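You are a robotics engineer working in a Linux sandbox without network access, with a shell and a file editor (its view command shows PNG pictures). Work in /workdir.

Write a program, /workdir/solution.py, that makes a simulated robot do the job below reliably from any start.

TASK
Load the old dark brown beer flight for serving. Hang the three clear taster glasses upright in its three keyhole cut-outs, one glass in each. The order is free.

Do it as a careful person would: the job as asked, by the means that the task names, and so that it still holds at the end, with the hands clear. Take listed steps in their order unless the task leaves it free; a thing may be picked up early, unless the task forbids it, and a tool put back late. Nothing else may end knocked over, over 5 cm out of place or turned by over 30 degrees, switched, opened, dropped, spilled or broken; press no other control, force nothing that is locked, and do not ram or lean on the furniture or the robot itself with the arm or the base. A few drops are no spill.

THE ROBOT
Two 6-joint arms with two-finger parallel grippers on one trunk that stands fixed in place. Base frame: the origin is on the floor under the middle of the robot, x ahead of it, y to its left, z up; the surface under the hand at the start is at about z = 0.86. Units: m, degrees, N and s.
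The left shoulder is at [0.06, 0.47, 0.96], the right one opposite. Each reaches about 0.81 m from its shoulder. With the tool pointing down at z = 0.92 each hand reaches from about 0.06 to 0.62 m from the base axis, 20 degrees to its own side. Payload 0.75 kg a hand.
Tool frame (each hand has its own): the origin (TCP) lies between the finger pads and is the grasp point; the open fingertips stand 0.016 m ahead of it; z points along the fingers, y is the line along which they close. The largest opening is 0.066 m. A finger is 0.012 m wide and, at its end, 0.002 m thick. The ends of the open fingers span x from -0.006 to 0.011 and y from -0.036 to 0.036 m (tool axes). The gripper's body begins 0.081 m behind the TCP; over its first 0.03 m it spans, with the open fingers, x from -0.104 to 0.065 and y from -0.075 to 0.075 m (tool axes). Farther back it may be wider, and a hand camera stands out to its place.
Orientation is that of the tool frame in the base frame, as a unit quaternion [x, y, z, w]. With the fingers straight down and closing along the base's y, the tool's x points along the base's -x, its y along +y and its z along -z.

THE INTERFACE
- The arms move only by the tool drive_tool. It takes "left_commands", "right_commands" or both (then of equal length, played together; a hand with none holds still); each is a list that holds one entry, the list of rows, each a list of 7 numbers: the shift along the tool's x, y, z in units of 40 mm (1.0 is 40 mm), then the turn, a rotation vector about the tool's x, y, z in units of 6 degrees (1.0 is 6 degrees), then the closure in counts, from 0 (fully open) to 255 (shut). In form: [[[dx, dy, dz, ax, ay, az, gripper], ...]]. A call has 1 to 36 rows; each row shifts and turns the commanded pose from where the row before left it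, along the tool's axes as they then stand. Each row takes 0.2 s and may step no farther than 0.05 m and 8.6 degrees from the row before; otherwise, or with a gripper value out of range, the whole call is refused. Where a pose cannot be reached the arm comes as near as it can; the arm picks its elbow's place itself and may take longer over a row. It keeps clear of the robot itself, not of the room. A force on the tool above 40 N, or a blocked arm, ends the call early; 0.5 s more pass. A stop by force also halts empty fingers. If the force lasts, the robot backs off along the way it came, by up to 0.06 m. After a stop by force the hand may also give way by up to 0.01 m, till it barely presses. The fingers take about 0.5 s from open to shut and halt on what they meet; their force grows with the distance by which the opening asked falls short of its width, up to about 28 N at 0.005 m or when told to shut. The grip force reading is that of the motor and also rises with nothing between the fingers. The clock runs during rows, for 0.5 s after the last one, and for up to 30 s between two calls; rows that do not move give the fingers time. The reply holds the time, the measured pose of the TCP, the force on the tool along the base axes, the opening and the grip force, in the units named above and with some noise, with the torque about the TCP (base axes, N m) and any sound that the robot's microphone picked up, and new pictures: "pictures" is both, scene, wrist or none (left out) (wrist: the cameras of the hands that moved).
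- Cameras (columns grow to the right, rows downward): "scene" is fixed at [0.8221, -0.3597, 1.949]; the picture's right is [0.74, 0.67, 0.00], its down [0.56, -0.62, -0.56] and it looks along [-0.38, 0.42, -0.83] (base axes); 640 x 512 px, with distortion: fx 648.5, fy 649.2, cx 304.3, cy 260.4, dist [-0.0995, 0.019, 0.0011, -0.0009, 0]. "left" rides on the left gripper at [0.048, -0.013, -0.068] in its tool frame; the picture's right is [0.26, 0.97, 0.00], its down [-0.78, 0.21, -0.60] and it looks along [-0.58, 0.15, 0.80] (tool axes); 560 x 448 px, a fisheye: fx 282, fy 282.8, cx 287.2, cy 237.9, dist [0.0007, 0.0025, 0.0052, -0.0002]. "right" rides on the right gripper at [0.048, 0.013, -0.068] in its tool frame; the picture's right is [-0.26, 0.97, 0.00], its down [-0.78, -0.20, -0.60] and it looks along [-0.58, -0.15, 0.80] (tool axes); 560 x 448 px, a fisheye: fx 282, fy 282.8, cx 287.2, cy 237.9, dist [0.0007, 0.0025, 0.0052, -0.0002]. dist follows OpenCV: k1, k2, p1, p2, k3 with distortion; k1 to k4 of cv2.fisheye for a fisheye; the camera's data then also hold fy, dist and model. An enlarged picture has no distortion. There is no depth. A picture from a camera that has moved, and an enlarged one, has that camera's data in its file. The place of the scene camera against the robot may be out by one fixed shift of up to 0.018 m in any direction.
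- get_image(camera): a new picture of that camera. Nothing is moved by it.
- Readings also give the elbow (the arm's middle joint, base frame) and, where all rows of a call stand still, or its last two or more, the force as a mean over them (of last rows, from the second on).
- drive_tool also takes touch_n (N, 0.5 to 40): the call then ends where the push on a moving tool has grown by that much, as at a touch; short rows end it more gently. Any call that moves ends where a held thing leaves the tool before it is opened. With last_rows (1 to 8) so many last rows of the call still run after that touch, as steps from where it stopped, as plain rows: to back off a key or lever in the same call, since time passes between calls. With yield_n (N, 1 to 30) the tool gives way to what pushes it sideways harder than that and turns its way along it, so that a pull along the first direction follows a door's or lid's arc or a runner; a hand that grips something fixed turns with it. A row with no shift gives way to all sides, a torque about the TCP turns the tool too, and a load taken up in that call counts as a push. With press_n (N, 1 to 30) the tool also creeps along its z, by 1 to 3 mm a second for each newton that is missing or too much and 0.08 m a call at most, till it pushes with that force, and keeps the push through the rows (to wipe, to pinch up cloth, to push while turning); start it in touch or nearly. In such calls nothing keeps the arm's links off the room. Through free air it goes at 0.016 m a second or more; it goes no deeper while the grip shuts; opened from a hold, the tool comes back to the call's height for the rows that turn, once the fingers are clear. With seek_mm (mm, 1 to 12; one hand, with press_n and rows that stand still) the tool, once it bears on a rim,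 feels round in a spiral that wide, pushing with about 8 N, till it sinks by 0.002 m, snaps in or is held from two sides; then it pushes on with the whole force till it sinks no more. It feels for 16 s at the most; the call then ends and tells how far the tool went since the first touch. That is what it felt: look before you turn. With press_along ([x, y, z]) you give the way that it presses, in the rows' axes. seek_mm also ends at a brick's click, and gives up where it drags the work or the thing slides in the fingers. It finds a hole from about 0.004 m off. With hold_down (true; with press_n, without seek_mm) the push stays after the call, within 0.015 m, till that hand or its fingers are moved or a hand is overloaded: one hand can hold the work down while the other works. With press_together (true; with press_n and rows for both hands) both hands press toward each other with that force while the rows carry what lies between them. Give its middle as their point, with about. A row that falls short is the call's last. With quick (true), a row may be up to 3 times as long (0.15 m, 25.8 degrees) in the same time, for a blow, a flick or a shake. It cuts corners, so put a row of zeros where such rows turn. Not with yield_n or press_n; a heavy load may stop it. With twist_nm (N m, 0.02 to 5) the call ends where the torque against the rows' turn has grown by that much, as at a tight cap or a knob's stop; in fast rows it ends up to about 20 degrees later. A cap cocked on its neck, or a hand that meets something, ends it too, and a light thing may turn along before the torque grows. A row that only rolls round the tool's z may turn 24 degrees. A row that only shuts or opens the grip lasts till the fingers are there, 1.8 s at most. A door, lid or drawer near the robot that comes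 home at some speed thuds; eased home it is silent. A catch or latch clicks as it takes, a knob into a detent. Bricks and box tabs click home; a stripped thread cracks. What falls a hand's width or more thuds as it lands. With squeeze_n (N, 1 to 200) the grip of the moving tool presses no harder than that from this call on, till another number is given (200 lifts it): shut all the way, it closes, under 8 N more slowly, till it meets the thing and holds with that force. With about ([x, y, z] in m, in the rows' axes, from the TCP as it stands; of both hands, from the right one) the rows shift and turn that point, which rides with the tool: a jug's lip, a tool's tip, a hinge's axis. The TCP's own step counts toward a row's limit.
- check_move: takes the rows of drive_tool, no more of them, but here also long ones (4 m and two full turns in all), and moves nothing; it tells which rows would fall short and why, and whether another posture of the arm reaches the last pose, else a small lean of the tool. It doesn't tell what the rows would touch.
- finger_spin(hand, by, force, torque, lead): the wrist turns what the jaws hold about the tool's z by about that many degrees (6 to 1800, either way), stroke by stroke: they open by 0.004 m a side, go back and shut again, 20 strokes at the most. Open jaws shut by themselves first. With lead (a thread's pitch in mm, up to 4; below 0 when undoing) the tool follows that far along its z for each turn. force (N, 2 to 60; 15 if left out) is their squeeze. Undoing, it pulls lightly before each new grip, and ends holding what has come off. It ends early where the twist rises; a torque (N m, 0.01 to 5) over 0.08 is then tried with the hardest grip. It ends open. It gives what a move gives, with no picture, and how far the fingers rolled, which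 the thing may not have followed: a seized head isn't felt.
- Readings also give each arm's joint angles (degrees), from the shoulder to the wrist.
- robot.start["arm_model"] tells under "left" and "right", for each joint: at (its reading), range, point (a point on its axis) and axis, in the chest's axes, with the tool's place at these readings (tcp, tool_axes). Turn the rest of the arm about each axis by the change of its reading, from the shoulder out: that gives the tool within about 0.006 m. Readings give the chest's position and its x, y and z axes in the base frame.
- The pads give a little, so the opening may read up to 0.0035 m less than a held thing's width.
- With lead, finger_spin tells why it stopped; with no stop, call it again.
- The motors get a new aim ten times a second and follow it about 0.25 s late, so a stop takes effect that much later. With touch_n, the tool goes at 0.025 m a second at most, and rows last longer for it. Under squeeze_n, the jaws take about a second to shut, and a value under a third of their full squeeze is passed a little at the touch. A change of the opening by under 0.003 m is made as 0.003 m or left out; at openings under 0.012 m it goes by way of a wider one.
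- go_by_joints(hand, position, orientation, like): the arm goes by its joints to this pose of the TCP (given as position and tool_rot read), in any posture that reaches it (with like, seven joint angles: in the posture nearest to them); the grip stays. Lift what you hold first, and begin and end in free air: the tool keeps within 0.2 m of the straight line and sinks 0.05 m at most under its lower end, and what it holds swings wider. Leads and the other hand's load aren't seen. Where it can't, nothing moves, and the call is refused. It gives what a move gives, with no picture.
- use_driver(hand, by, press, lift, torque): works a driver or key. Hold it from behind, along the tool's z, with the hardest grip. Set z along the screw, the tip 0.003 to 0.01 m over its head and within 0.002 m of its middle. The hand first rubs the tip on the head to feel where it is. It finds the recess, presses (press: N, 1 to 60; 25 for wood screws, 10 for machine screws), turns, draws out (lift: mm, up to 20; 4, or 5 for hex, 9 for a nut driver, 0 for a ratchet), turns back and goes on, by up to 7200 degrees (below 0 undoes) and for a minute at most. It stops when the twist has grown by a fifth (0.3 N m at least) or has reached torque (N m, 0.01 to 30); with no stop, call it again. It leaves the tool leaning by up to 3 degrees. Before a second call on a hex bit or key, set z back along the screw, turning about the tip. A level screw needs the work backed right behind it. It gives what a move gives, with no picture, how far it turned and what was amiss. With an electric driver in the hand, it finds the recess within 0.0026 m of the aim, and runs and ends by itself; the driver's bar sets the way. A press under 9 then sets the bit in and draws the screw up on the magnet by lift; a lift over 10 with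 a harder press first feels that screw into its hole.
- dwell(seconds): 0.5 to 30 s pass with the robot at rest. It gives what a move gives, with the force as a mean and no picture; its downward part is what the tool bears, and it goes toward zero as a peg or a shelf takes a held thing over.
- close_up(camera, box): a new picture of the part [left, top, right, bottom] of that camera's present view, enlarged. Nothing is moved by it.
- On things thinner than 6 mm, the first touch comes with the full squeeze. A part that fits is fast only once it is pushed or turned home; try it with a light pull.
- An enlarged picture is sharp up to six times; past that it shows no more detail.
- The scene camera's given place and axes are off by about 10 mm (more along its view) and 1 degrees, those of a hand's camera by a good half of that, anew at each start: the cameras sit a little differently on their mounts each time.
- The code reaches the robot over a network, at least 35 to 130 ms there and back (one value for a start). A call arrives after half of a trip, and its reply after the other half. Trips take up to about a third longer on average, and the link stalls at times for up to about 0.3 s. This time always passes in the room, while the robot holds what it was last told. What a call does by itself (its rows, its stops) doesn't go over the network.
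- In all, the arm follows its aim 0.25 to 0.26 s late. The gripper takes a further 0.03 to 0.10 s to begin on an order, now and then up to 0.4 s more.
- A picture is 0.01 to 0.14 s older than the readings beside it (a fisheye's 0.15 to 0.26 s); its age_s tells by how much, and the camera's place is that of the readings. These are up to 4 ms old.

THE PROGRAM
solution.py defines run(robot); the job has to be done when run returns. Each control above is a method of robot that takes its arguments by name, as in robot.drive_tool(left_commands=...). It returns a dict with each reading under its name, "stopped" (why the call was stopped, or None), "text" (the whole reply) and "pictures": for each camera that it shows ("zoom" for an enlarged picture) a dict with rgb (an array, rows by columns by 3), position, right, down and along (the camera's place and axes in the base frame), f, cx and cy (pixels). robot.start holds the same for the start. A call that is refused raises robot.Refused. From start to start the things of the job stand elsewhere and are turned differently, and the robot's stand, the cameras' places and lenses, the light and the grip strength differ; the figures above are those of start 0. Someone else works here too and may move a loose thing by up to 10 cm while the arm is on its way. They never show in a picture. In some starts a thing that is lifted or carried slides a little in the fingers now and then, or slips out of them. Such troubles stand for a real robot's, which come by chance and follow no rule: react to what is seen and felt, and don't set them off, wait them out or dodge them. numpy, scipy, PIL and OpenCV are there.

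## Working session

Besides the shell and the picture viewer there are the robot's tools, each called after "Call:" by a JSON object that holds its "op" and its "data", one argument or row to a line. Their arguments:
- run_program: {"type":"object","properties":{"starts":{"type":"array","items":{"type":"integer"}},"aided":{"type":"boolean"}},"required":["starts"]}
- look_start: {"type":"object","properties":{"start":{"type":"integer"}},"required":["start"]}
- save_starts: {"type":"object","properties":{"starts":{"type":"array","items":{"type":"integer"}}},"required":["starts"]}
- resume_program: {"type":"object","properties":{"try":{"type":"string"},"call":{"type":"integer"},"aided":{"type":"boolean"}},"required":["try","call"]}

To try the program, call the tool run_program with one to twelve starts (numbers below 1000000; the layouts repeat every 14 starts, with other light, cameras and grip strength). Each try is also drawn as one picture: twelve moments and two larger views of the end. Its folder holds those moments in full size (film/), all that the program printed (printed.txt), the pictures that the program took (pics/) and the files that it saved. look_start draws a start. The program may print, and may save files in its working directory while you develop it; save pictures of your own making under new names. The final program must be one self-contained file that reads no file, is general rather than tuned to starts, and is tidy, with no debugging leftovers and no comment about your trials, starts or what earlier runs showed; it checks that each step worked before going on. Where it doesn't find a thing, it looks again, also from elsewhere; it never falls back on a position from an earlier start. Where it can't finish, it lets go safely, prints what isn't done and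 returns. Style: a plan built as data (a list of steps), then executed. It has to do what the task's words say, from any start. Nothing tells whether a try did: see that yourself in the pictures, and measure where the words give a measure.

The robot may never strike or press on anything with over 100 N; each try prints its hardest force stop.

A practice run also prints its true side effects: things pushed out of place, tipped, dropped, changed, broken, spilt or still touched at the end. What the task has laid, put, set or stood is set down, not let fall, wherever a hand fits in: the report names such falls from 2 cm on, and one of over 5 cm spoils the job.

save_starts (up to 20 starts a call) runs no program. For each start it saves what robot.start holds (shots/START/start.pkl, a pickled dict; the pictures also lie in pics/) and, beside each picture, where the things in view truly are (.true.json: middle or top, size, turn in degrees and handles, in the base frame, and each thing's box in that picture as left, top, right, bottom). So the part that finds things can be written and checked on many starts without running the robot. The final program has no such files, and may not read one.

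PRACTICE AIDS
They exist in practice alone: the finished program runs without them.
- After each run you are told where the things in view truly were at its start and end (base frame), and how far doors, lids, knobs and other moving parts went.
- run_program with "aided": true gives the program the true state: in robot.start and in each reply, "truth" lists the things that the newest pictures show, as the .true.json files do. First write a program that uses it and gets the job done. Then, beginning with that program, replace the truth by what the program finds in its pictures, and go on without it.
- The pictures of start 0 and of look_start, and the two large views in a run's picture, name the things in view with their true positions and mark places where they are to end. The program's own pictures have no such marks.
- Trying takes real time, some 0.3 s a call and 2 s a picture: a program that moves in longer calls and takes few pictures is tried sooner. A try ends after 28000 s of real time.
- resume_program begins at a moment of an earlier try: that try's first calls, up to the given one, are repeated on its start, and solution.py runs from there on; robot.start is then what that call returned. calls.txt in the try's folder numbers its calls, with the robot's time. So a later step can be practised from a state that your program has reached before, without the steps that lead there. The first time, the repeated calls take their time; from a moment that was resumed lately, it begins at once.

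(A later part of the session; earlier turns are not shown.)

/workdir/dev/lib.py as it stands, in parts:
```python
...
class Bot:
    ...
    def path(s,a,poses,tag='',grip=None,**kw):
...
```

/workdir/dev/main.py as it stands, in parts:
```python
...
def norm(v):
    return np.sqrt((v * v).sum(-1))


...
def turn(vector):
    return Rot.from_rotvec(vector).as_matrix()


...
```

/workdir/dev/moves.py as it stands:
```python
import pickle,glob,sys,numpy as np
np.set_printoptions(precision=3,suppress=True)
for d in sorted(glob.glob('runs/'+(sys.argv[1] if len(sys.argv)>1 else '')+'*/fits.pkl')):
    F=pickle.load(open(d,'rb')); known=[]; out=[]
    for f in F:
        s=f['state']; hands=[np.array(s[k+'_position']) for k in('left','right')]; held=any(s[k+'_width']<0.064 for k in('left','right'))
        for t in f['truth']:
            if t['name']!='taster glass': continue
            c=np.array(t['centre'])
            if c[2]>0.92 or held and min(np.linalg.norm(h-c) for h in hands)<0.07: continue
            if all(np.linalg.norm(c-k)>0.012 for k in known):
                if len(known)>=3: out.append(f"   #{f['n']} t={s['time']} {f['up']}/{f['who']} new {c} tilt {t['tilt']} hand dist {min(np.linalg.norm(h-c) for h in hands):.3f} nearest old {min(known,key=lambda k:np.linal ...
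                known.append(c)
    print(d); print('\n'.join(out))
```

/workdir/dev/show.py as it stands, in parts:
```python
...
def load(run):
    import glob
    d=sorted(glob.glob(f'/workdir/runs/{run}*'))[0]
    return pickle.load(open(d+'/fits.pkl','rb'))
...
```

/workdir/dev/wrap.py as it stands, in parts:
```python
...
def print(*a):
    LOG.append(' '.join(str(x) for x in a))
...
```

Call:
{"op": "run_program", "data": {
  "starts": [4,5,6,7,8,11],
  "aided": true
}}

```text
start 4: the program ran to its end; ended at 410 s after 236 calls; force stops 0; side effects: none; picture: runs/012_start4/film.png
truly, at the start (base frame, m): taster glass middle [0.482, 0.034, 0.913], turned -177.0 degrees; old beer flight first keyhole top [0.652, 0.14, 0.906], turned -90.0 degrees; taster glass middle [0.424, -0.151, 0.913], turned -141.0 degrees; old beer flight second keyhole top [0.652, 0.05, 0.906], turned -90.0 degrees; taster glass middle [0.673, -0.205, 0.913], turned -58.0 degrees; old beer flight third keyhole top [0.651, -0.04, 0.906], turned -90.0 degrees; grimy carriage bolt middle [0.627, 0.185, 0.917], turned -90.0 degrees; work light button middle [0.56, 0.368, 1.153], slid to -0.0 (shut 0.0, open 0.002); small-headed carriage bolt middle [0.625, -0.083, 0.917], turned -90.0 degrees; old beer flight middle [0.683, 0.05, 0.959], turned -90.0 degrees; top tool drawer middle [0.502, 0.019, 0.713], slid to 0.0 (shut 0.0, open 0.36)
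truly, at the end (base frame, m): taster glass middle [0.65, 0.139, 0.963], turned 171.0 degrees; old beer flight first keyhole top [0.651, 0.139, 0.906], turned -90.0 degrees; taster glass middle [0.65, 0.049, 0.963], turned -117.0 degrees; old beer flight second keyhole top [0.651, 0.049, 0.906], turned -90.0 degrees; taster glass middle [0.65, -0.041, 0.963], turned -41.0 degrees; old beer flight third keyhole top [0.65, -0.041, 0.906], turned -90.0 degrees
truly, parts that move: work light button slides from 0 (shut) to 2 (open) mm: -0 at the start, -0 to -0 on the way, -0 at the end; top tool drawer slides from 0 (shut) to 360 (open) mm: 0 at the start, 0 to 0 on the way, 0 at the end; first toolbox latch turns from 0 (shut) to 80 (open) degrees: -0 at the start, -0 to -0 on the way, -0 at the end; middle tool drawer slides from 0 (shut) to 360 (open) mm: 0 at the start, 0 to 0 on the way, 0 at the end; second toolbox latch turns from 0 (shut) to 80 (open) degrees: -0 at the start, -0 to -0 on the way, -0 at the end; toolbox handle turns from 0 (shut) to 90 (open) degrees: -0 at the start, -0 to -0 on the way, -0 at the end; toolbox lid turns from 0 (shut) to 100 (open) degrees: -0 at the start, -0 to -0 on the way, -0 at the end
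#35 Looking again, because the glass is not where it was.
#236 Done: a glass hangs in each of the three keyholes.

start 5: the program ran to its end; ended at 447 s after 251 calls; force stops 0; side effects: none; picture: runs/012_start5/film.png
truly, at the start (base frame, m): taster glass middle [0.508, 0.336, 0.913], turned -26.0 degrees; taster glass middle [0.415, 0.034, 0.913], turned 57.0 degrees; taster glass middle [0.416, -0.205, 0.913], turned 69.0 degrees; old beer flight third keyhole top [0.601, 0.01, 0.906], turned -90.0 degrees; small-headed carriage bolt middle [0.575, -0.033, 0.917], turned -90.0 degrees; work light button middle [0.51, 0.418, 1.153], slid to -0.0 (shut 0.0, open 0.002); old beer flight middle [0.633, 0.1, 0.959], turned -90.0 degrees; top tool drawer middle [0.452, 0.069, 0.713], slid to 0.0 (shut 0.0, open 0.36)
truly, at the end (base frame, m): taster glass middle [0.602, 0.19, 0.963], turned 114.0 degrees; old beer flight first keyhole top [0.602, 0.19, 0.906], turned -90.0 degrees; taster glass middle [0.601, 0.1, 0.963], turned -37.0 degrees; old beer flight second keyhole top [0.602, 0.1, 0.906], turned -90.0 degrees; taster glass middle [0.601, 0.009, 0.962], turned 83.0 degrees; old beer flight third keyhole top [0.601, 0.01, 0.906], turned -90.0 degrees
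truly, parts that move: work light button slides from 0 (shut) to 2 (open) mm: -0 at the start, -0 to -0 on the way, -0 at the end; top tool drawer slides from 0 (shut) to 360 (open) mm: 0 at the start, 0 to 0 on the way, 0 at the end; top supply drawer slides from 0 (shut) to 360 (open) mm: 0 at the start, 0 to 0 on the way, 0 at the end; first toolbox latch turns from 0 (shut) to 80 (open) degrees: -0 at the start, -0 to -0 on the way, -0 at the end; computer power button slides from 0 (shut) to 2 (open) mm: -0 at the start, -0 to -0 on the way, -0 at the end; second toolbox latch turns from 0 (shut) to 80 (open) degrees: -0 at the start, -0 to -0 on the way, -0 at the end; toolbox handle turns from 0 (shut) to 90 (open) degrees: -0 at the start, -0 to -0 on the way, -0 at the end; toolbox lid turns from 0 (shut) to 100 (open) degrees: -0 at the start, -0 to -0 on the way, -0 at the end
#113 Looking again, because the glass has slid in the fingers.
#251 Done: a glass hangs in each of the three keyholes.

start 6: the program ran to its end; ended at 372 s after 219 calls; force stops 0; side effects: none; picture: runs/012_start6/film.png
truly, at the start (base frame, m): taster glass middle [0.353, 0.251, 0.913], turned 91.0 degrees; old beer flight first keyhole top [0.602, 0.14, 0.906], turned -90.0 degrees; taster glass middle [0.405, -0.016, 0.913], turned 45.0 degrees; old beer flight second keyhole top [0.602, 0.05, 0.906], turned -90.0 degrees; taster glass middle [0.425, -0.202, 0.913], turned -117.0 degrees; old beer flight third keyhole top [0.601, -0.04, 0.906], turned -90.0 degrees; work light button middle [0.51, 0.368, 1.153], slid to -0.0 (shut 0.0, open 0.002); grimy carriage bolt middle [0.577, 0.185, 0.917], turned -90.0 degrees; small-headed carriage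 bolt middle [0.575, -0.083, 0.917], turned -90.0 degrees; old beer flight middle [0.633, 0.05, 0.959], turned -90.0 degrees; top tool drawer middle [0.452, 0.019, 0.713], slid to 0.0 (shut 0.0, open 0.36)
truly, at the end (base frame, m): taster glass middle [0.597, 0.134, 0.961], turned 99.0 degrees; old beer flight first keyhole top [0.598, 0.133, 0.906], turned -89.0 degrees; taster glass middle [0.6, 0.043, 0.963], turned 62.0 degrees; old beer flight second keyhole top [0.6, 0.043, 0.906], turned -89.0 degrees; taster glass middle [0.601, -0.047, 0.962], turned -111.0 degrees; old beer flight third keyhole top [0.601, -0.047, 0.906], turned -89.0 degrees
truly, parts that move: work light button slides from 0 (shut) to 2 (open) mm: -0 at the start, -0 to -0 on the way, -0 at the end; top tool drawer slides from 0 (shut) to 360 (open) mm: 0 at the start, 0 to 0 on the way, 0 at the end; top supply drawer slides from 0 (shut) to 360 (open) mm: 0 at the start, 0 to 0 on the way, 0 at the end; first toolbox latch turns from 0 (shut) to 80 (open) degrees: -0 at the start, -0 to -0 on the way, -0 at the end; second toolbox latch turns from 0 (shut) to 80 (open) degrees: -0 at the start, -0 to -0 on the way, -0 at the end; middle tool drawer slides from 0 (shut) to 360 (open) mm: 0 at the start, 0 to 0 on the way, 0 at the end; toolbox handle turns from 0 (shut) to 90 (open) degrees: -0 at the start, -0 to -0 on the way, -0 at the end; toolbox lid turns from 0 (shut) to 100 (open) degrees: -0 at the start, -0 to -0 on the way, -0 at the end
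#219 Done: a glass hangs in each of the three keyholes.

start 7: the program ran to its end; ended at 467 s after 276 calls; force stops 0; side effects: none; picture: runs/012_start7/film.png
truly, at the start (base frame, m): taster glass middle [0.44, 0.32, 0.913], turned 103.0 degrees; old beer flight first keyhole top [0.602, 0.19, 0.906], turned -90.0 degrees; taster glass middle [0.405, -0.122, 0.913], turned -68.0 degrees; old beer flight second keyhole top [0.602, 0.1, 0.906], turned -90.0 degrees; taster glass middle [0.526, -0.172, 0.913], turned -44.0 degrees; old beer flight third keyhole top [0.601, 0.01, 0.906], turned -90.0 degrees; small-headed carriage bolt middle [0.575, -0.033, 0.917], turned -90.0 degrees; grimy carriage bolt middle [0.577, 0.235, 0.917], turned -90.0 degrees; old beer flight middle [0.633, 0.1, 0.959], turned -90.0 degrees; top tool drawer middle [0.452, 0.069, 0.713], slid to 0.0 (shut 0.0, open 0.36)
truly, at the end (base frame, m): taster glass middle [0.599, 0.19, 0.961], turned 103.0 degrees; old beer flight first keyhole top [0.601, 0.189, 0.906], turned -90.0 degrees; taster glass middle [0.601, 0.098, 0.96], turned -51.0 degrees; old beer flight second keyhole top [0.601, 0.099, 0.906], turned -90.0 degrees; taster glass middle [0.599, 0.009, 0.963], turned -37.0 degrees; old beer flight third keyhole top [0.6, 0.009, 0.906], turned -90.0 degrees
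truly, parts that move: top tool drawer slides from 0 (shut) to 360 (open) mm: 0 at the start, 0 to 0 on the way, 0 at the end; top supply drawer slides from 0 (shut) to 360 (open) mm: 0 at the start, 0 to 0 on the way, 0 at the end; second toolbox latch turns from 0 (shut) to 80 (open) degrees: -0 at the start, -0 to -0 on the way, -0 at the end; first toolbox latch turns from 0 (shut) to 80 (open) degrees: -0 at the start, -0 to -0 on the way, -0 at the end; work light button slides from 0 (shut) to 2 (open) mm: -0 at the start, -0 to -0 on the way, -0 at the end; toolbox handle turns from 0 (shut) to 90 (open) degrees: -0 at the start, -0 to -0 on the way, -0 at the end; toolbox lid turns from 0 (shut) to 100 (open) degrees: -0 at the start, -0 to -0 on the way, -0 at the end; computer power button slides from 0 (shut) to 2 (open) mm: -0 at the start, -0 to -0 on the way, -0 at the end
#29 Looking again, because the glass is not where it was.
#62 Looking again, because the left arm cannot reach that far.
#276 Done: a glass hangs in each of the three keyholes.

start 8: the program ran to its end; ended at 347 s after 191 calls; force stops 0; side effects: none; picture: runs/012_start8/film.png
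truly, at the start (base frame, m): taster glass middle [0.364, 0.184, 0.913], turned -37.0 degrees; old beer flight first keyhole top [0.602, 0.19, 0.906], turned -90.0 degrees; taster glass middle [0.338, 0.076, 0.913], turned 121.0 degrees; old beer flight second keyhole top [0.602, 0.1, 0.906], turned -90.0 degrees; taster glass middle [0.382, -0.083, 0.913], turned 75.0 degrees; old beer flight third keyhole top [0.601, 0.01, 0.906], turned -90.0 degrees; small-headed carriage bolt middle [0.575, -0.033, 0.917], turned -90.0 degrees; grimy carriage bolt middle [0.577, 0.235, 0.917], turned -90.0 degrees; old beer flight middle [0.633, 0.1, 0.959], turned -90.0 degrees; top tool drawer middle [0.452, 0.069, 0.713], slid to 0.0 (shut 0.0, open 0.36); grimy carriage bolt middle [0.691, -0.025, 0.917], turned -90.0 degrees
truly, at the end (base frame, m): taster glass middle [0.601, 0.19, 0.96], turned 104.0 degrees; old beer flight first keyhole top [0.602, 0.191, 0.906], turned -90.0 degrees; taster glass middle [0.601, 0.1, 0.963], turned 144.0 degrees; old beer flight second keyhole top [0.601, 0.1, 0.906], turned -90.0 degrees; taster glass middle [0.601, 0.01, 0.963], turned -35.0 degrees; old beer flight third keyhole top [0.601, 0.01, 0.906], turned -90.0 degrees
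truly, parts that move: top tool drawer slides from 0 (shut) to 360 (open) mm: 0 at the start, 0 to 0 on the way, 0 at the end; top supply drawer slides from 0 (shut) to 360 (open) mm: 0 at the start, 0 to 0 on the way, 0 at the end; first toolbox latch turns from 0 (shut) to 80 (open) degrees: -0 at the start, -0 to -0 on the way, -0 at the end; second toolbox latch turns from 0 (shut) to 80 (open) degrees: -0 at the start, -0 to -0 on the way, -0 at the end; toolbox handle turns from 0 (shut) to 90 (open) degrees: -0 at the start, -0 to -0 on the way, -0 at the end; toolbox lid turns from 0 (shut) to 100 (open) degrees: -0 at the start, -0 to -0 on the way, -0 at the end
#191 Done: a glass hangs in each of the three keyholes.

start 11: the program ran to its end; ended at 507 s after 292 calls; force stops 0; side effects: none; picture: runs/012_start11/film.png
truly, at the start (base frame, m): taster glass middle [0.536, 0.385, 0.913], turned 97.0 degrees; taster glass middle [0.354, 0.069, 0.913], turned 129.0 degrees; taster glass middle [0.588, -0.054, 0.913], turned -102.0 degrees; old beer flight third keyhole top [0.601, 0.06, 0.906], turned -90.0 degrees; small-headed carriage bolt middle [0.575, 0.017, 0.917], turned -90.0 degrees; work light button middle [0.51, 0.468, 1.153], slid to -0.0 (shut 0.0, open 0.002)
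truly, at the end (base frame, m): taster glass middle [0.602, 0.243, 0.963], turned 167.0 degrees; old beer flight first keyhole top [0.604, 0.243, 0.906], turned -89.0 degrees; taster glass middle [0.604, 0.152, 0.961], turned 81.0 degrees; old beer flight second keyhole top [0.604, 0.152, 0.906], turned -89.0 degrees; taster glass middle [0.604, 0.063, 0.961], turned -3.0 degrees; old beer flight third keyhole top [0.604, 0.062, 0.906], turned -89.0 degrees
truly, parts that move: work light button slides from 0 (shut) to 2 (open) mm: -0 at the start, -0 to -0 on the way, -0 at the end; top supply drawer slides from 0 (shut) to 360 (open) mm: 0 at the start, 0 to 0 on the way, 0 at the end; top tool drawer slides from 0 (shut) to 360 (open) mm: 0 at the start, 0 to 0 on the way, 0 at the end; first toolbox latch turns from 0 (shut) to 80 (open) degrees: -0 at the start, -0 to -0 on the way, -0 at the end; computer power button slides from 0 (shut) to 2 (open) mm: -0 at the start, -0 to -0 on the way, -0 at the end; second toolbox latch turns from 0 (shut) to 80 (open) degrees: -0 at the start, -0 to -0 on the way, -0 at the end; toolbox handle turns from 0 (shut) to 90 (open) degrees: -0 at the start, -0 to -0 on the way, -0 at the end; toolbox lid turns from 0 (shut) to 100 (open) degrees: -0 at the start, -0 to -0 on the way, -0 at the end
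#85 Looking again, because the glass is not where it was.
#210 Looking again, because the right arm fell short.
#231 Looking again, because the glass is not where it was.
#232 Looking again, because the glass is no longer in the fingers.
#292 Done: a glass hangs in each of the three keyholes.
```

```bash
cd /workdir; python dev/moves.py 012; echo; awk '/STEP fetch right/{p=1} p' runs/012_start11/log.txt | cut -c1-200 | head -70; grep -A7 PLAN runs/012_start11/log.txt | grep -v "#" | cut -c1-150
```

```text
runs/012_start11/fits.pkl
   #83 t=164.8 take/see_glass new [0.322 0.093 0.913] tilt 0 hand dist 0.106 nearest old [0.354 0.069 0.913]
   #85 t=168.4 take/see_glass new [0.289 0.117 0.913] tilt 0 hand dist 0.073 nearest old [0.322 0.093 0.913]
   #223 t=389.1 let_go/see_load new [ 0.416 -0.09   0.913] tilt 1 hand dist 0.021 nearest old [0.354 0.069 0.913]
runs/012_start4/fits.pkl
   #31 t=78.6 take/see_glass new [ 0.547 -0.019  0.913] tilt 0 hand dist 0.173 nearest old [0.482 0.034 0.913]
runs/012_start5/fits.pkl
   #125 t=228.6 let_go/see_load new [ 0.406 -0.122  0.913] tilt 0 hand dist 0.025 nearest old [ 0.416 -0.205  0.913]
runs/012_start6/fits.pkl

runs/012_start7/fits.pkl
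   #29 t=75.6 take/see_glass new [ 0.404 -0.184  0.913] tilt 0 hand dist 0.153 nearest old [ 0.405 -0.122  0.913]
   #33 t=88.6 survey/find_flight new [ 0.404 -0.198  0.913] tilt 0 hand dist 0.644 nearest old [ 0.404 -0.184  0.913]
runs/012_start8/fits.pkl


STEP fetch right #158
  #161 t=294.3 fetch/see_glass rGlass s=0.60 d=[17.  29.7  6.7] tilt=[-3.3  1.1] E=[ 8.5 34.3  6.1] true=[0.588, -0.054, 0.913] 0
     move right calls=1 miss=[-0.2  0.1 -1.4] w=0.066 J=[-37.1, 55.4, 62.9] F=[1.5, 1.9, 6.4]
  #163 t=296.9 take/see_glass rGlass s=0.52 d=[-0.7  1.7  0.3] tilt=[-1.9  2. ] E=[ 9.2 36.8  6.4] true=[0.588, -0.054, 0.913] 0
     move right calls=1 miss=[-0.   0.8 -0.1] w=0.066 J=[-89.3, 48.8, 114.1] F=[2.6, 0.1, 6.1]
  #165 t=300.5 take/see_glass rGlass s=0.51 d=[-18.9  -3.7 -10.2] tilt=[3.1 5.5] E=[-5.2 36.3 -4. ] true=[0.588, -0.054, 0.913] 0
     move right calls=1 miss=[-0.9  1.3 -0.8] w=0.066 J=[-101.1, 54.1, 129.5] F=[2.7, 1.5, 5.3]
  #167 t=303.0 take/see_glass rGlass s=0.36 d=[-1.9  4.  -4.2] tilt=[0.1 2.6] E=[-9.9 37.6 -7.9] true=[0.588, -0.054, 0.913] 0
     move right calls=1 miss=[ 1.7 -1.5 -1.2] w=0.066 J=[-103.8, 54.5, 133.9] F=[0.5, 1.2, 5.9]
  #169 t=305.2 take/see_glass rGlass s=0.42 d=[-4.8 -0.4 -1.8] tilt=[0.2 3.6] E=[-14.6  38.1  -9.8] true=[0.588, -0.054, 0.913] 0
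     move right calls=1 miss=[-0.6 -0.2 -1.6] w=0.066 J=[-105.2, 49.3, 129.8] F=[-8.5, -13.2, 3.9]
  #171 t=308.1 take/see_glass rGlass s=0.42 d=[ 0.4 -6.5  4.4] tilt=[-1.   4.8] E=[-15.2  32.8  -5.4] true=[0.588, -0.054, 0.913] 0
     move right calls=1 miss=[ 0.2 -0.5 -3.2] w=0.066 J=[-104.6, 44.6, 125.1] F=[-9.6, -12.5, 5.2]
  #173 t=310.7 take/see_glass rGlass s=0.45 d=[ 0.  -5.9  3. ] tilt=[0.6 5.8] E=[-13.7  27.9  -2.6] true=[0.588, -0.054, 0.913] 0
     move right calls=3 miss=[ 0.1  0.6 -0.7] w=0.066 J=[-102.9, 41.1, 120.5] F=[10.9, 16.0, -8.4]
  #177 t=315.8 take/see_glass rGlass s=0.47 d=[-1.5 -5.9  2.6] tilt=[2.  6.9] E=[-14.8  23.   -0.1] true=[0.589, -0.054, 0.913] 1
     move right calls=1 miss=[-1.2 -0.2 -3.3] w=0.0656 J=[-101.1, 38.5, 117.0] F=[-14.2, -15.7, 3.5]
  #179 t=318.7 take/see_glass rGlass s=0.47 d=[10.  -0.5 -0.3] tilt=[1.  6.5] E=[-14.8  21.1  -0.3] true=[0.598, -0.053, 0.913] 0
     move right calls=3 miss=[-0.1 -0.8 -0.5] w=0.066 J=[-100.5, 37.6, 115.3] F=[-0.9, -0.7, -8.9]
  #183 t=323.3 take/see_glass rGlass s=0.48 d=[ 1.2 -1.2 -0.1] tilt=[-0.3  6.9] E=[-15.7  20.3  -0.5] true=[0.599, -0.053, 0.913] 0
  #185 t=325.7 take/see_load rGlass s=0.46 d=[-1.   2.1 -0.6] tilt=[-0.1  4.3] E=[-15.9  19.4  -1. ] true=[0.599, -0.052, 0.915] 2 w=[0.066, 0.0598]
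  #187 t=328.3 check_load/see_load rGlass s=0.46 d=[0.1 7.  1.6] tilt=[-1.4  0.1] E=[-16.3  19.3   0. ] true=[0.599, -0.05, 0.928] 7 w=[0.066, 0.0581]
  #189 t=332.9 check_load/see_load rGlass s=0.46 d=[-0.2  0.  -0.9] tilt=[-1.2  0.1] E=[-16.9  19.1  -2.4] true=[0.495, -0.071, 0.942] 6 w=[0.066, 0.0581]
  #191 t=337.0 check_load/see_load rGlass s=0.45 d=[-0.8  0.2  0.4] tilt=[-0.6  0.1] E=[-15.   19.2   3.5] true=[0.419, -0.086, 1.055] 6 w=[0.066, 0.0581]
STEP hang right #191
  #193 t=340.2 check_load/see_load rGlass s=0.44 d=[1.3 0.1 0.3] tilt=[-0.  -0.1] E=[-15.8  17.4   4.7] true=[0.471, 0.052, 1.053] 7 w=[0.066, 0.0581]
  #194 t=340.2 hang/find_flight Flight s=0.71 d=[0.4 3.4 1.7] tilt=[-0.1  0.1] E=[-3.6  8.   1.7] true=[0.635, 0.152] -89.0
     move right calls=1 miss=[-0.9 -0.9 -0.5] w=0.0581 J=[-74.9, 30.2, 83.3] F=[-10.2, -16.5, -0.3]
  #196 t=343.9 check_load/see_load rGlass s=0.44 d=[ 1.4  0.3 -0.5] tilt=[-0.8 -0.2] E=[-17.   18.1   3.5] true=[0.492, 0.051, 1.037] 7 w=[0.066, 0.0581]
  #196 t=343.9 hang/see_flight Flight s=0.37 d=[-18.3  15.7   0.3] tilt=[-3.7  5.3] E=[-25.9  23.2   0.3] true=[0.635, 0.152] -89.0
     move right calls=1 miss=[-1.   0.9 -1.5] w=0.0581 J=[-67.7, 33.1, 68.9] F=[-12.6, -21.9, -3.3]
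  #198 t=347.1 check_load/see_load rGlass s=0.46 d=[0.8 0.4 0.2] tilt=[-3.2  4.7] E=[-14.9  17.8   5.4] true=[0.514, 0.065, 1.035] 2 w=[0.066, 0.0581]
  #198 t=347.1 hang/see_flight Flight s=0.42 d=[ 3.5 -2.6  2.3] tilt=[-4.   5.2] E=[-22.4  20.6   2.6] true=[0.635, 0.152] -89.0
     move right calls=2 miss=[-0.2 -0.3 -1.4] w=0.0581 J=[-57.8, 29.0, 54.0] F=[-14.7, -21.7, 0.5]
  #202 t=354.2 check_load/see_load rGlass s=0.48 d=[-0.6 -0.7 -0.6] tilt=[-7.6  3. ] E=[-14.2  15.7   7.3] true=[0.597, 0.07, 1.031] 4 w=[0.066, 0.0581]
STEP lower right #202
     move right calls=6 miss=[ 0.6 -2.4 10.5] w=0.0547 J=[-55.7, 28.1, 53.2] F=[-7.9, -17.9, 9.0]
  #209 t=365.6 lower/see_load rGlass s=0.54 d=[-8.   3.6 13.6] tilt=[-2.4  0.1] E=[-14.5  16.8   8.2] true=[0.599, 0.066, 1.019] 6 w=[0.066, 0.0547]
#210 Looking again, because the right arm fell short.
  #211 t=369.8 clear_hands/see_load rGlass s=0.50 d=[-6.2 -0.1  9.9] tilt=[-3.   2.1] E=[-16.4  18.6   6.2] true=[0.6, 0.069, 1.02] 4 w=[0.066, 0.052]
STEP stand right #214
  #216 t=379.0 stand/see_load rGlass s=0.44 d=[ 0.5 -0.3 -0.4] tilt=[-0.   0.5] E=[-20.   18.8  -4.4] true=[0.413, -0.097, 1.062] 7 w=[0.066, 0.052]
  #218 t=382.2 stand/see_load rGlass s=0.40 d=[-0.9  0.9  0.7] tilt=[ 0.7 -0.3] E=[-20.4  17.6  -7. ] true=[0.414, -0.097, 0.983] 7 w=[0.066, 0.052]
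  #220 t=384.8 stand/see_load rGlass s=0.34 d=[-0.9 -1.3  2.1] tilt=[1.4 1.7] E=[-21.1  16.3  -6.7] true=[0.415, -0.096, 0.935] 7 w=[0.066, 0.052]
     move right calls=1 miss=[ 0.2 -0.8 -2.8] w=0.052 J=[-145.3, 49.4, 156.9] F=[1.5, 1.4, 6.1]
  #223 t=389.1 let_go/see_load rGlass s=0.31 d=[ 1.9  1.9 -3.4] tilt=[-0.9  5. ] E=[-20.9  16.3  -8.4] true=[0.416, -0.09, 0.913] 1 w=[0.066, 0.066]
     move right calls=6 miss=[-0.5 -0.7 -2.2] w=0.066 J=[-143.5, 50.0, 156.2] F=[-4.7, -7.4, 6.5]
     move right calls=1 miss=[ 0.4 -0.5  0.4] w=0.066 J=[-141.1, 54.5, 157.6] F=[6.8, 10.1, -10.1]
  #231 t=399.7 let_go/see_glass rGlass s=0.25 d=[17.2 18.4 -5.1] tilt=[-6.4  1.1] E=[ -8.7  31.1 -13.6] true=[0.416, -0.09, 0.913] 0
#231 Looking again, because the glass is not where it was.
  #232 t=399.7 clear_hands/see_load rGlass s=0.22 d=[24.  11.2  1. ] tilt=[-10.8  -7.2] E=[-46.7  -2.8  -4.6] true=[0.416, -0.09, 0.913] 0 w=[0.066, 0.066]
#232 Looking again, because the glass is no longer in the fingers.
  #236 t=416.5 survey/find_flight Flight s=0.73 d=[0.8 3.1 1. ] tilt=[-0.2 -0. ]
  #236 t=416.5 survey/find_flight Flight s=0.50 d=[ -0.2 -68.7   9. ] tilt=[-0.6  1.2]
  #236 t=416.5 survey/find_flight Flight s=0.68 d=[ 12.8  71.9 -15.2] tilt=[-0.1 -0.8]
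  #237 t=416.5 survey/hangs Glass s=0.70 d=[ 2.1 -3.9  0.2] tilt=[-1.   0.8] E=[-0.8  3.  -1.8] true=[0.602, 0.243, 0.963] 1
  #238 t=416.5 survey/hangs Glass s=0.58 d=[-0.3 -6.7 -0.1] tilt=[-0.7  2.6] E=[-4.2  2.8 -0.1] true=[0.604, 0.152, 0.961] 0
  #239 t=416.5 survey/hangs Glass s=0.18 d=[0.9 5.7 0.5] tilt=[ 0.9 -8.1] E=[ -0.7 -84.6   0. ] true=[0.604, 0.152, 0.961] 0
  #240 t=416.5 survey/find_glasses Glass s=0.73 d=[-1.9  1.9  2.3] tilt=[-0.2  0.3] E=[-8.2  7.2  1.8] true=[0.416, -0.09, 0.913] 0
PLAN 0.0s [601. 159. 969.] shift [-1.5 22.4 -3.9] mounts [array([ 7.2, -0.6, -5.1]), array([-0.9, -5.3, -3.2])]
     fetch left [408. -83. 860.] -37 30
     hang left 2 -4 30
STEP fetch left #240
  #243 t=428.7 fetch/see_glass rGlass s=0.58 d=[24.4 -4.  -6.1] tilt=[-1.5  0.2] E=[15.1  3.1 -6.7] true=[0.416, -0.09, 0.913] 0
     move left calls=1 miss=[ 1.6  0.4 -0.1] w=0.066 J=[-25.6, 46.1, 40.2] F=[9.7, -21.4, 2.1]
  #245 t=431.1 take/see_glass rGlass s=0.52 d=[-3.2 -3.9  1.5] tilt=[-1.1  0.3] E=[12.3 -0.7 -5.1] true=[0.416, -0.09, 0.913] 0
     move left calls=1 miss=[-0.1 -0.3 -3.5] w=0.066 J=[-56.7, 30.2, 71.6] F=[1.5, -3.1, 5.0]
  #247 t=434.1 take/see_glass rGlass s=0.44 d=[-2.5 -3.4  5.5] tilt=[0.  0.4] E=[10.8 -4.   0.4] true=[0.416, -0.09, 0.913] 0
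     move left calls=1 miss=[ 0.4  1.6 -2.2] w=0.066 J=[-78.1, 26.9, 93.6] F=[1.1, -3.5, 4.9]
  #249 t=436.5 take/see_glass rGlass s=0.38 d=[-2.1  1.   3.5] tilt=[ 0.1 -0.4] E=[ 8.7 -3.8  3.8] true=[0.416, -0.09, 0.913] 0
PLAN 2.7s [598. 156. 969.] shift [-1.5 22.4 -3.9] mounts [array([ 7.2, -0.6, -5.1]), array([-0.9, -5.3, -3.2])]
     fetch left [532. 395. 860.] 6 30
     hang left 1 -9 30
     fetch left [347.  77. 860.] -39 30
     hang left 0 -8 30
     fetch right [583. -52. 860.] 12 15
     hang right 2 30 15
--
PLAN 1.6s [599. 155. 969.] shift [-1.5 22.4 -3.9] mounts [array([ 7.2, -0.6, -5.1]), array([-0.9, -5.3, -3.2])]
     fetch left [283. 126. 860.] -42 30
     hang left 0 -8 30
     fetch right [583. -50. 860.] 12 15
     hang right 2 30 15
     move left calls=1 miss=[ 0.8  0.6 -0.8] w=0.066 J=[-29.7, 34.9, 44.2] F=[-2.3, -1.4, 7.9]
--
PLAN 0.0s [601. 159. 969.] shift [-1.5 22.4 -3.9] mounts [array([ 7.2, -0.6, -5.1]), array([-0.9, -5.3, -3.2])]
     fetch left [408. -83. 860.] -37 30
     hang left 2 -4 30
     move left calls=1 miss=[ 1.6  0.4 -0.1] w=0.066 J=[-25.6, 46.1, 40.2] F=[9.7, -21.4, 2.1]
     move left calls=1 miss=[-0.1 -0.3 -3.5] w=0.066 J=[-56.7, 30.2, 71.6] F=[1.5, -3.1, 5.0]
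```

```bash
cd /workdir; sed -n 14,70p runs/012_start7/log.txt | cut -c1-190; grep "Flight.*true\|STEP" runs/012_start6/log.txt | cut -c1-170
```

```text
     fetch left [ 405. -115.  860.] -39 30
     hang left 1 -13 30
     fetch left [442. 326. 860.] -6 30
     hang left 0 -6 30
     fetch right [ 527. -166.  860.] 12 25
     hang right 2 21 25
STEP fetch left #24
  #27 t=73.1 fetch/see_glass rGlass s=0.59 d=[  9.2 -12.6  -2.3] tilt=[-2.1 -0.4] E=[ 6.9 -6.  -2.8] true=[0.405, -0.122, 0.913] 0
     move left calls=1 miss=[ 0.7  0.  -4.1] w=0.066 J=[-25.6, 50.7, 40.1] F=[10.4, -24.7, 3.1]
  #29 t=75.6 take/see_glass rGlass s=0.57 d=[ -5.  -51.6   3.1] tilt=[-2.6 -0.6] E=[2.4 4.3 0.3] true=[0.404, -0.184, 0.913] 0
#29 Looking again, because the glass is not where it was.
  #33 t=88.6 survey/find_flight Flight s=0.71 d=[ 1.7 -3.1 -1.1] tilt=[-0.1  0. ]
  #34 t=88.6 survey/hangs Glass s=0.35 d=[-12.7   6.5  -1.3] tilt=[13.4 -7.1] E=[ 161.9 -125.1   44.9] true=[0.44, 0.32, 0.913] 0
  #35 t=88.6 survey/hangs Glass s=0.34 d=[-10.3  10.3  -0.6] tilt=[11.4 -8.6] E=[ 161.8 -212.8   45.7] true=[0.44, 0.32, 0.913] 0
  #36 t=88.6 survey/hangs Glass s=0.29 d=[-11.2   7.4  -0. ] tilt=[11.5 -6.4] E=[ 74.4 188.5  46.6] true=[0.526, -0.172, 0.913] 0
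  #37 t=88.6 survey/find_glasses Glass s=0.73 d=[-5.6 -2.7 -3.7] tilt=[0.7 0.3] E=[-3.9  5.6 -4.2] true=[0.404, -0.198, 0.913] 0
  #38 t=88.6 survey/find_glasses Glass s=0.72 d=[ 1.8 -1.2  4.3] tilt=[0.4 0.6] E=[1.2 6.4 3.8] true=[0.526, -0.172, 0.913] 0
  #39 t=88.6 survey/find_glasses Glass s=0.74 d=[-2.8  1.3 -2.3] tilt=[ 0.2 -0.3] E=[ 2.4  6.  -2.8] true=[0.44, 0.32, 0.913] 0
PLAN 3.0s [602. 105. 969.] shift [-0.8 -0.   9.1] mounts [array([-0.2,  1.9,  1.3]), array([-6.8, -3.2,  6.8])]
     fetch left [ 399. -193.  860.] -48 30
     hang left 1 -13 30
     fetch right [ 527. -166.  860.] 12 25
     hang right 2 21 25
     fetch left [442. 326. 860.] -6 30
     hang left 0 -6 30
STEP fetch left #39
  #42 t=104.6 fetch/see_glass rGlass s=0.62 d=[11.  -9.8  0.9] tilt=[-1.4 -0.2] E=[ 5.1 -4.6  0.4] true=[0.404, -0.198, 0.913] 0
     move left calls=1 miss=[-1.8 -2.2 -1.9] w=0.066 J=[-15.0, 60.6, 22.9] F=[-12.1, 30.0, -7.6]
  #44 t=107.1 take/see_glass rGlass s=0.56 d=[ 1.3 -1.5 -0.4] tilt=[-2.1 -0.5] E=[ 5.8 -6.3 -0. ] true=[0.404, -0.198, 0.913] 0
     move left calls=1 miss=[-0.7  1.4 -0. ] w=0.066 J=[-35.1, 32.4, 43.5] F=[9.7, -26.9, 0.1]
  #46 t=109.7 take/see_glass rGlass s=0.54 d=[-3.5  0.3  1.6] tilt=[-2.1 -1. ] E=[ 2.3 -6.6  1.6] true=[0.404, -0.198, 0.913] 0
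     move left calls=1 miss=[ 1.7  0.4 -1.6] w=0.066 J=[-53.3, 23.6, 62.3] F=[1.6, -3.0, 6.8]
  #48 t=112.4 take/see_glass rGlass s=0.44 d=[-1.8 -1.5 -1.3] tilt=[-3.7  0.4] E=[-1.  -6.8  0.2] true=[0.404, -0.198, 0.913] 0
     move left calls=1 miss=[-0.  -0.7  0.1] w=0.066 J=[-57.2, 22.6, 66.5] F=[-4.4, 18.3, 3.8]
  #50 t=114.4 take/see_glass rGlass s=0.45 d=[-4.   3.9  2.4] tilt=[-2.3 -2.1] E=[-3.7 -5.2  2.7] true=[0.404, -0.198, 0.913] 0
     move left calls=2 miss=[ 0.2  0.5 -0.2] w=0.066 J=[-43.8, 26.1, 51.8] F=[-8.8, 25.0, 1.8]
  #53 t=117.8 take/see_glass rGlass s=0.51 d=[1.1 0.5 0.8] tilt=[-0.1 -2.8] E=[-0.6 -5.4  3.5] true=[0.404, -0.198, 0.913] 0
     move left calls=1 miss=[-0.1 -0.4 -0.8] w=0.066 J=[-31.9, 33.0, 37.9] F=[-11.2, 30.0, 0.6]
  #55 t=120.7 take/see_glass rGlass s=0.60 d=[ 7.3 -4.3 -0.2] tilt=[-1.3 -1.8] E=[-0.3 -3.7  3.3] true=[0.41, -0.203, 0.913] 0
     move left calls=2 miss=[-0.8 -0.6 -0.3] w=0.066 J=[-29.3, 35.2, 34.8] F=[-10.8, 29.5, 0.0]
  #58 t=123.7 take/see_glass rGlass s=0.61 d=[ 2.2 -1.2 -0.9] tilt=[-2.6 -1.1] E=[-0.3 -3.2  2.4] true=[0.411, -0.204, 0.913] 0
  #60 t=125.9 take/see_load rGlass s=0.59 d=[-1.2 -0.2  0.3] tilt=[-2.7 -1.7] E=[-0.7 -3.5  2.8] true=[0.411, -0.204, 0.913] 0 w=[0.06, 0.066]
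  #62 t=128.0 check_load/see_load rGlass s=0.59 d=[-0.9 -0.2  0.4] tilt=[-2.2 -1.9] E=[ 0.  -3.2  3.1] true=[0.41, -0.204, 0.917] 0 w=[0.06, 0.066]
#62 Looking again, because the left arm cannot reach that far.
  #63 t=128.0 clear_hands/see_load rGlass s=0.57 d=[-0.2 -0.4  0.2] tilt=[-2.  -1.7] E=[ 0.4 -3.3  3.1] true=[0.41, -0.204, 0.917] 0 w=[0.06, 0.066]
STEP stand left #63
  #64 t=128.0 stand/see_load rGlass s=0.60 d=[-0.1  0.   0.4] tilt=[-2.  -1.9] E=[-0.7 -3.3  3.4] true=[0.411, -0.204, 0.917] 0 w=[0.06, 0.066]
  #66 t=131.4 stand/see_load rGlass s=0.62 d=[-0.5 -0.6 -0.4] tilt=[-0.4  0.8] E=[-0.1 -3.4  2.8] true=[0.41, -0.201, 0.921] 3 w=[0.06, 0.066]
     move left calls=1 miss=[ 1.3 -0.8  5.5] w=0.0598 J=[-28.2, 31.5, 36.3] F=[-5.5, 11.4, 2.1]
  #69 t=135.4 let_go/see_load rGlass s=0.60 d=[-1.   0.8 -1.8] tilt=[-0.6 -0.6] E=[-0.1 -3.5  2.6] true=[0.413, -0.204, 0.913] 1 w=[0.066, 0.066]
     move left calls=3 miss=[ 0.3 -0.  -0.3] w=0.066 J=[-28.3, 31.4, 36.3] F=[-6.7, 17.7, -0.1]
     move left calls=1 miss=[-1.  -0.3  3.9] w=0.066 J=[-46.5, 21.8, 56.7] F=[10.1, -25.7, -5.5]
  #74 t=143.0 let_go/see_glass rGlass s=0.51 d=[-7.7  3.7 -1.3] tilt=[-1.  -2.7] E=[-0.7 -5.1  2.2] true=[0.406, -0.201, 0.913] 0
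  #78 t=158.4 survey/find_flight Flight s=0.71 d=[ 1.5 -3.  -1.7] tilt=[-0.1  0. ]
  #79 t=158.4 survey/hangs Glass s=0.32 d=[-7.5  8.3  2.6] tilt=[10.4 -8.6] E=[ 164.2 -124.5   49.2] true=[0.44, 0.32, 0.913] 0
  #80 t=158.4 survey/hangs Glass s=0.32 d=[-12.1   1.1  -1.6] tilt=[12.7 -2.5] E=[ 161.1 -216.1   45.1] true=[0.44, 0.32, 0.913] 0
  #81 t=158.4 survey/hangs Glass s=0.32 d=[-9.9  6.5  1.2] tilt=[11.9 -4.6] E=[ 76.  189.3  47.8] true=[0.526, -0.172, 0.913] 0
  #9 t=27.1 calibrate/align Flight s=0.65 d=[10.   9.6  4.7] tilt=[-1.  2.] E=[ 0.9 10.3  4.7] true=[0.633, 0.05] -90.0
  #15 t=47.9 calibrate/align Flight s=0.45 d=[17.1  8.5 12. ] tilt=[-2.9  0.7] E=[ 8.   9.2 12. ] true=[0.633, 0.05] -90.0
STEP fetch left #24
STEP hang left #60
  #63 t=117.7 hang/find_flight Flight s=0.76 d=[ 1.1  2.1 -4.7] tilt=[-0.  -0.2] E=[-0.9  0.1 -4.7] true=[0.633, 0.05] -90.0
  #65 t=121.5 hang/see_flight Flight s=0.55 d=[ -7.7 -10.8  -1.1] tilt=[0.7 4.4] E=[ -8.  -12.1  -1.1] true=[0.633, 0.05] -90.0
  #67 t=124.8 hang/see_flight Flight s=0.53 d=[-0.1  0.5  1.3] tilt=[0.7 4.4] E=[ -8.1 -11.6   0.2] true=[0.633, 0.05] -90.0
STEP lower left #71
  #91 t=162.1 inspect/see_flight Flight s=0.57 d=[4.3 1.8 5.3] tilt=[-0.2  4.3] E=[-1.8 -5.3  5.5] true=[0.631, 0.046] -89.0
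STEP fetch left #99
STEP hang left #128
  #131 t=223.8 hang/find_flight Flight s=0.74 d=[-0.6 -1.6 -3.9] tilt=[ 0.  -0.2] E=[-0.6  0.9 -3.9] true=[0.631, 0.046] -89.0
  #133 t=227.5 hang/see_flight Flight s=0.39 d=[ -9.  -11.8   4.3] tilt=[1.  4.5] E=[-10.1 -10.6   4.3] true=[0.631, 0.046] -89.0
  #135 t=230.7 hang/see_flight Flight s=0.41 d=[ 0.4 -0.2  1.6] tilt=[0.9 4.8] E=[ -9.7 -10.8   6. ] true=[0.631, 0.046] -89.0
STEP lower left #143
  #160 t=268.4 inspect/see_flight Flight s=0.56 d=[11.   3.7  5.4] tilt=[-0.5  4.5] E=[ 2.4 -5.1 11.4] true=[0.63, 0.044] -89.0
STEP fetch right #166
STEP hang right #193
  #196 t=325.8 hang/find_flight Flight s=0.74 d=[-1.8 -4.3 -3.7] tilt=[-0.2 -0.3] E=[-0.8  0.2 -3.7] true=[0.63, 0.044] -89.0
  #198 t=329.3 hang/see_flight Flight s=0.41 d=[-8.8 14.8  5.8] tilt=[-2.6  1.6] E=[-9.5 15.3  5.8] true=[0.63, 0.044] -89.0
  #200 t=332.7 hang/see_flight Flight s=0.50 d=[ 2.  -1.1 -0.4] tilt=[-2.7  2. ] E=[-7.5 14.2  5.4] true=[0.63, 0.044] -89.0
STEP lower right #203
  #217 t=361.7 inspect/see_flight Flight s=0.55 d=[ 7.3 -5.2 -0.7] tilt=[-3.  2.] E=[-1.1  9.   4.7] true=[0.631, 0.044] -89.0
```

```bash
cd /workdir; cat > dev/c2.py <<'E'
import pickle,glob,sys,numpy as np
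sys.path.insert(0,'dev')
import main as M
np.set_printoptions(precision=1,suppress=True,linewidth=200)
A=[];B=[]
for d in sorted(glob.glob('runs/01[12]*/fits.pkl')):
    F=pickle.load(open(d,'rb')); last=None; stage=0
    for f in F:
        s=f['state']; side='left' if np.linalg.norm(f['eye']-s['left_position'])<0.12 else 'right'; h=np.array(s[side+'_position'])
        if f['who']=='see_flight' and f['up']=='hang':
            T=[t for t in f['truth'] if t['name']=='old beer flight']
            if not T: last=None; continue
            T=T[0]; Rt=M.turn(np.radians(T['yaw']+90)*M.UP); pt=np.r_[T['centre'][:2],0.969]-Rt@[0.031,0,0]
            last=(h,f['fit'],pt,Rt); stage=0
        elif f['who']=='see_load' and last and f['up'] in('check_load','lower') and np.linalg.norm(h-last[0])>0.06:
            h1,(sc,pf,Rf),pt,Rt=last; _,p,R=f['fit']; c=p+0.0525*R[:,2]
            t=min([t for t in f['truth'] if 'glass' in t['name']],key=lambda t:np.linalg.norm(t['centre']-c)); ct=np.array(t['centre'])
            if abs(ct[0]-pt[0])>0.02: continue
            true=(ct-pt)@Rt; old=(c-pf)@Rf; D=Rf@Rt.T
            new=((h+(c-h)@D)-(h1+(pf-h1)@D))@Rt
            print(d[5:16],f['n'],side[0],f'z={ct[2]:.3f}','rot',M.Rot.from_matrix(D).as_rotvec(degrees=True),'old',(old-true)*1000,'new',(new-true)*1000)
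            A.append(old-true);B.append(new-true)
        elif f['who'] not in('see_load','find_flight'): last=None
print('rms old',np.sqrt((np.array(A)**2).mean(0))*1000,'new',np.sqrt((np.array(B)**2).mean(0))*1000,'mean new',np.mean(B,0)*1000)
E
python dev/c2.py | awk 'NR%2==1 || /rms/'
```

```text
011_start0/ 55 l z=1.028 rot [0.5 0.1 1.3] old [ 0.5 -3.9  1.3] new [ 0.5 -2.   1.1]
011_start0/ 59 l z=0.965 rot [0.5 0.1 1.3] old [ 1.2 -3.5  1.3] new [ 1.1 -1.   1.1]
011_start0/ 111 l z=1.028 rot [ 0.8 -0.   1.5] old [-0.4 -3.3 -0.3] new [-0.4 -0.9 -0.3]
011_start0/ 115 l z=0.968 rot [ 0.8 -0.   1.5] old [ 3.4 -4.1  1.3] new [ 3.5 -0.9  1.3]
011_start0/ 174 l z=1.032 rot [ 0.9 -0.3  1.1] old [ 1.1 -3.4 -2.4] new [ 1.1 -1.7 -1.9]
011_start0/ 179 l z=0.965 rot [ 0.9 -0.3  1.1] old [ 2.5 -3.5  0.4] new [ 2.9 -0.8  0.8]
011_start1/ 60 l z=0.990 rot [-2.2  0.3  1.4] old [ 2.8 -0.9  1. ] new [ 2.5 -0.6  0.4]
011_start1/ 113 l z=1.033 rot [-2.2 -0.4  1.5] old [ 0.4  0.2 -0.3] new [0.4 2.2 0.3]
011_start1/ 117 l z=0.964 rot [-2.2 -0.4  1.5] old [ 0.8  2.4 -0.4] new [1.3 1.9 0.2]
011_start1/ 177 l z=0.992 rot [-1.6  0.   2.4] old [ 3.9 -0.3 -0.8] new [ 3.9  2.  -0.8]
011_start11 90 l z=1.032 rot [-0.6 -1.   1.3] old [ 2.6 -2.9 -2.2] new [ 2.7 -1.1 -0.8]
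011_start11 94 l z=0.966 rot [-0.6 -1.   1.3] old [ 0.8 -2.5 -1.3] new [ 2.  -1.4  0. ]
011_start3/ 133 l z=0.986 rot [-3.   1.4  1.6] old [ 3.8 -0.5  4.7] new [ 2.7 -0.4  2.6]
011_start3/ 137 l z=0.966 rot [-3.   1.4  1.6] old [4.7 1.3 4.6] new [3.  0.4 2.4]
011_start3/ 215 l z=0.986 rot [-3.2  1.1  1.7] old [ 3.9 -0.4  3.5] new [ 3.  -0.5  1.8]
011_start3/ 219 l z=0.967 rot [-3.2  1.1  1.7] old [5.1 1.6 3.7] new [3.7 0.5 1.9]
011_start3/ 277 l z=0.986 rot [-3.3  1.8  0.7] old [ 4.2 -0.7  4.3] new [ 2.9 -2.3  1.7]
011_start3/ 281 l z=0.966 rot [-3.3  1.8  0.7] old [ 4.7 -0.   4.2] new [ 2.7 -2.8  1.6]
011_start4/ 362 l z=0.986 rot [ 1.2  1.4 -0.7] old [2.1 2.8 5.5] new [1.  2.5 3.3]
011_start4/ 366 l z=0.963 rot [ 1.2  1.4 -0.7] old [3.7 3.5 5.6] new [2.1 3.7 3.5]
011_start5/ 68 l z=0.991 rot [-0.1 -0.5  0.1] old [-0.6  0.2  1.4] new [-0.2  0.2  2.3]
011_start5/ 72 l z=0.963 rot [-0.1 -0.5  0.1] old [-0.9  0.1  1.9] new [-0.3  0.1  2.8]
011_start5/ 136 r z=0.990 rot [-1.2  0.6 -0.7] old [2.9 1.9 2.9] new [2.4 0.  2. ]
011_start5/ 140 r z=0.964 rot [-1.2  0.6 -0.7] old [2.6 1.5 4.4] new [ 1.9 -0.9  3.5]
012_start11 62 l z=0.993 rot [-0.4 -1.2  2. ] old [ 0.7 -2.1 -2.7] new [ 1.7  0.5 -1. ]
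012_start11 137 l z=1.035 rot [-0.2 -0.7  1.8] old [ 3.5 -3.4 -2.2] new [ 3.6 -0.7 -1.2]
012_start11 141 l z=0.970 rot [-0.2 -0.7  1.8] old [ 2.6 -2.8 -1.2] new [ 3.6 -0.3 -0.2]
012_start11 209 r z=1.019 rot [-5.4 -3.8  5.6] old [ 2.2 -8.6 -3.1] new [ 4.7 -2.9  3.1]
012_start11 279 l z=1.001 rot [-1.2 -1.2  0.1] old [ 5.6 -4.  -4.3] new [ 6.4 -4.6 -2.4]
012_start11 283 l z=0.973 rot [-1.2 -1.2  0.1] old [ 4.2 -3.  -4.2] new [ 5.6 -4.2 -2.3]
012_start4/ 87 l z=0.984 rot [ 1.1  1.7 -0.6] old [4.  2.6 5.9] new [2.7 2.5 3.3]
012_start4/ 91 l z=0.963 rot [ 1.1  1.7 -0.6] old [5.1 3.3 5.6] new [3.1 3.6 3. ]
012_start4/ 153 l z=0.986 rot [ 0.4  1.4 -0.5] old [3.4 1.5 5.1] new [2.3 1.  3. ]
012_start4/ 157 l z=0.964 rot [ 0.4  1.4 -0.5] old [4.5 2.1 4.9] new [2.9 1.7 2.7]
012_start4/ 221 r z=0.986 rot [ 0.6  1.5 -1. ] old [ 4.2 -1.   3. ] new [ 3.  -2.1  0.7]
012_start4/ 225 r z=0.968 rot [ 0.6  1.5 -1. ] old [ 5.3 -1.2  4.3] new [ 3.6 -2.   2. ]
012_start5/ 64 l z=0.989 rot [ 0.  -0.2  0.4] old [1.5 0.4 1.6] new [1.6 1.  1.9]
012_start5/ 68 l z=0.965 rot [ 0.  -0.2  0.4] old [ 1.3 -0.1  1.2] new [1.5 0.6 1.6]
012_start5/ 184 l z=0.991 rot [-0.3 -0.2  0.2] old [ 2.6 -0.8 -0. ] new [ 2.8 -0.7  0.3]
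012_start5/ 235 l z=1.028 rot [-0.3  0.4  0.1] old [-1.1 -1.5  1.4] new [-1.2 -1.4  0.7]
012_start5/ 243 l z=0.963 rot [-0.3  0.4  0.1] old [-0.9 -0.9  2.4] new [-1.5 -1.2  1.8]
012_start6/ 78 l z=0.991 rot [-4.4  0.7  1.4] old [3.4 4.  4.2] new [2.9 2.6 3.4]
012_start6/ 82 l z=0.969 rot [-4.4  0.7  1.4] old [3.5 5.4 3. ] new [2.6 2.3 2. ]
012_start6/ 145 l z=0.995 rot [-4.8  0.9  0.4] old [6.2 3.9 4.8] new [5.5 1.2 3.6]
012_start6/ 149 l z=0.970 rot [-4.8  0.9  0.4] old [4.8 4.7 3.1] new [ 3.7 -0.   1.8]
012_start6/ 205 r z=0.996 rot [-2.1 -2.7  3.7] old [-2.  -2.6 -3.9] new [-0.2  1.6  0.1]
012_start7/ 124 l z=1.031 rot [ 2.2 -1.5 -1.9] old [ 2.4  3.9 -0.9] new [2.5 1.3 1.2]
012_start7/ 129 l z=0.969 rot [ 2.2 -1.5 -1.9] old [-0.7 -0.3 -1.4] new [ 1.1 -0.5  0.8]
012_start7/ 187 r z=1.022 rot [ 1.6  2.4 -1.9] old [2.3 2.4 6.8] new [ 2.  -0.3  3.2]
012_start7/ 195 r z=0.967 rot [ 1.6  2.4 -1.9] old [ 5.4 -0.5  7.2] new [ 2.9 -1.8  3.6]
012_start7/ 253 l z=1.029 rot [ 2.7 -0.8 -1. ] old [ 4.5  5.4 -0.8] new [4.6 4.2 0.5]
012_start7/ 262 l z=0.970 rot [ 2.7 -0.8 -1. ] old [ 2.3  1.1 -0.9] new [3.5 3.2 0.5]
012_start8/ 63 l z=0.995 rot [ 1.7 -0.5 -0.5] old [-0.7 -3.1 -1. ] new [-0.3 -2.6 -0.3]
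012_start8/ 117 l z=1.031 rot [ 2.2 -0.8  0.7] old [ 0.9 -0.6 -1.4] new [ 1.   0.7 -0.2]
012_start8/ 121 l z=0.967 rot [ 2.2 -0.8  0.7] old [-0.3 -3.6 -0.2] new [0.7 0.1 1. ]
012_start8/ 177 l z=1.033 rot [ 2.1 -1.   1.6] old [ 1.  -2.8 -3.2] new [ 1.1 -0.1 -1.6]
012_start8/ 182 l z=0.967 rot [ 2.1 -1.   1.6] old [ 0.7 -5.3 -1.2] new [ 2.1 -0.3  0.2]
rms old [3.2 2.9 3.4] new [2.8 1.9 1.9] mean new [ 2.3 -0.1  1.2]
```

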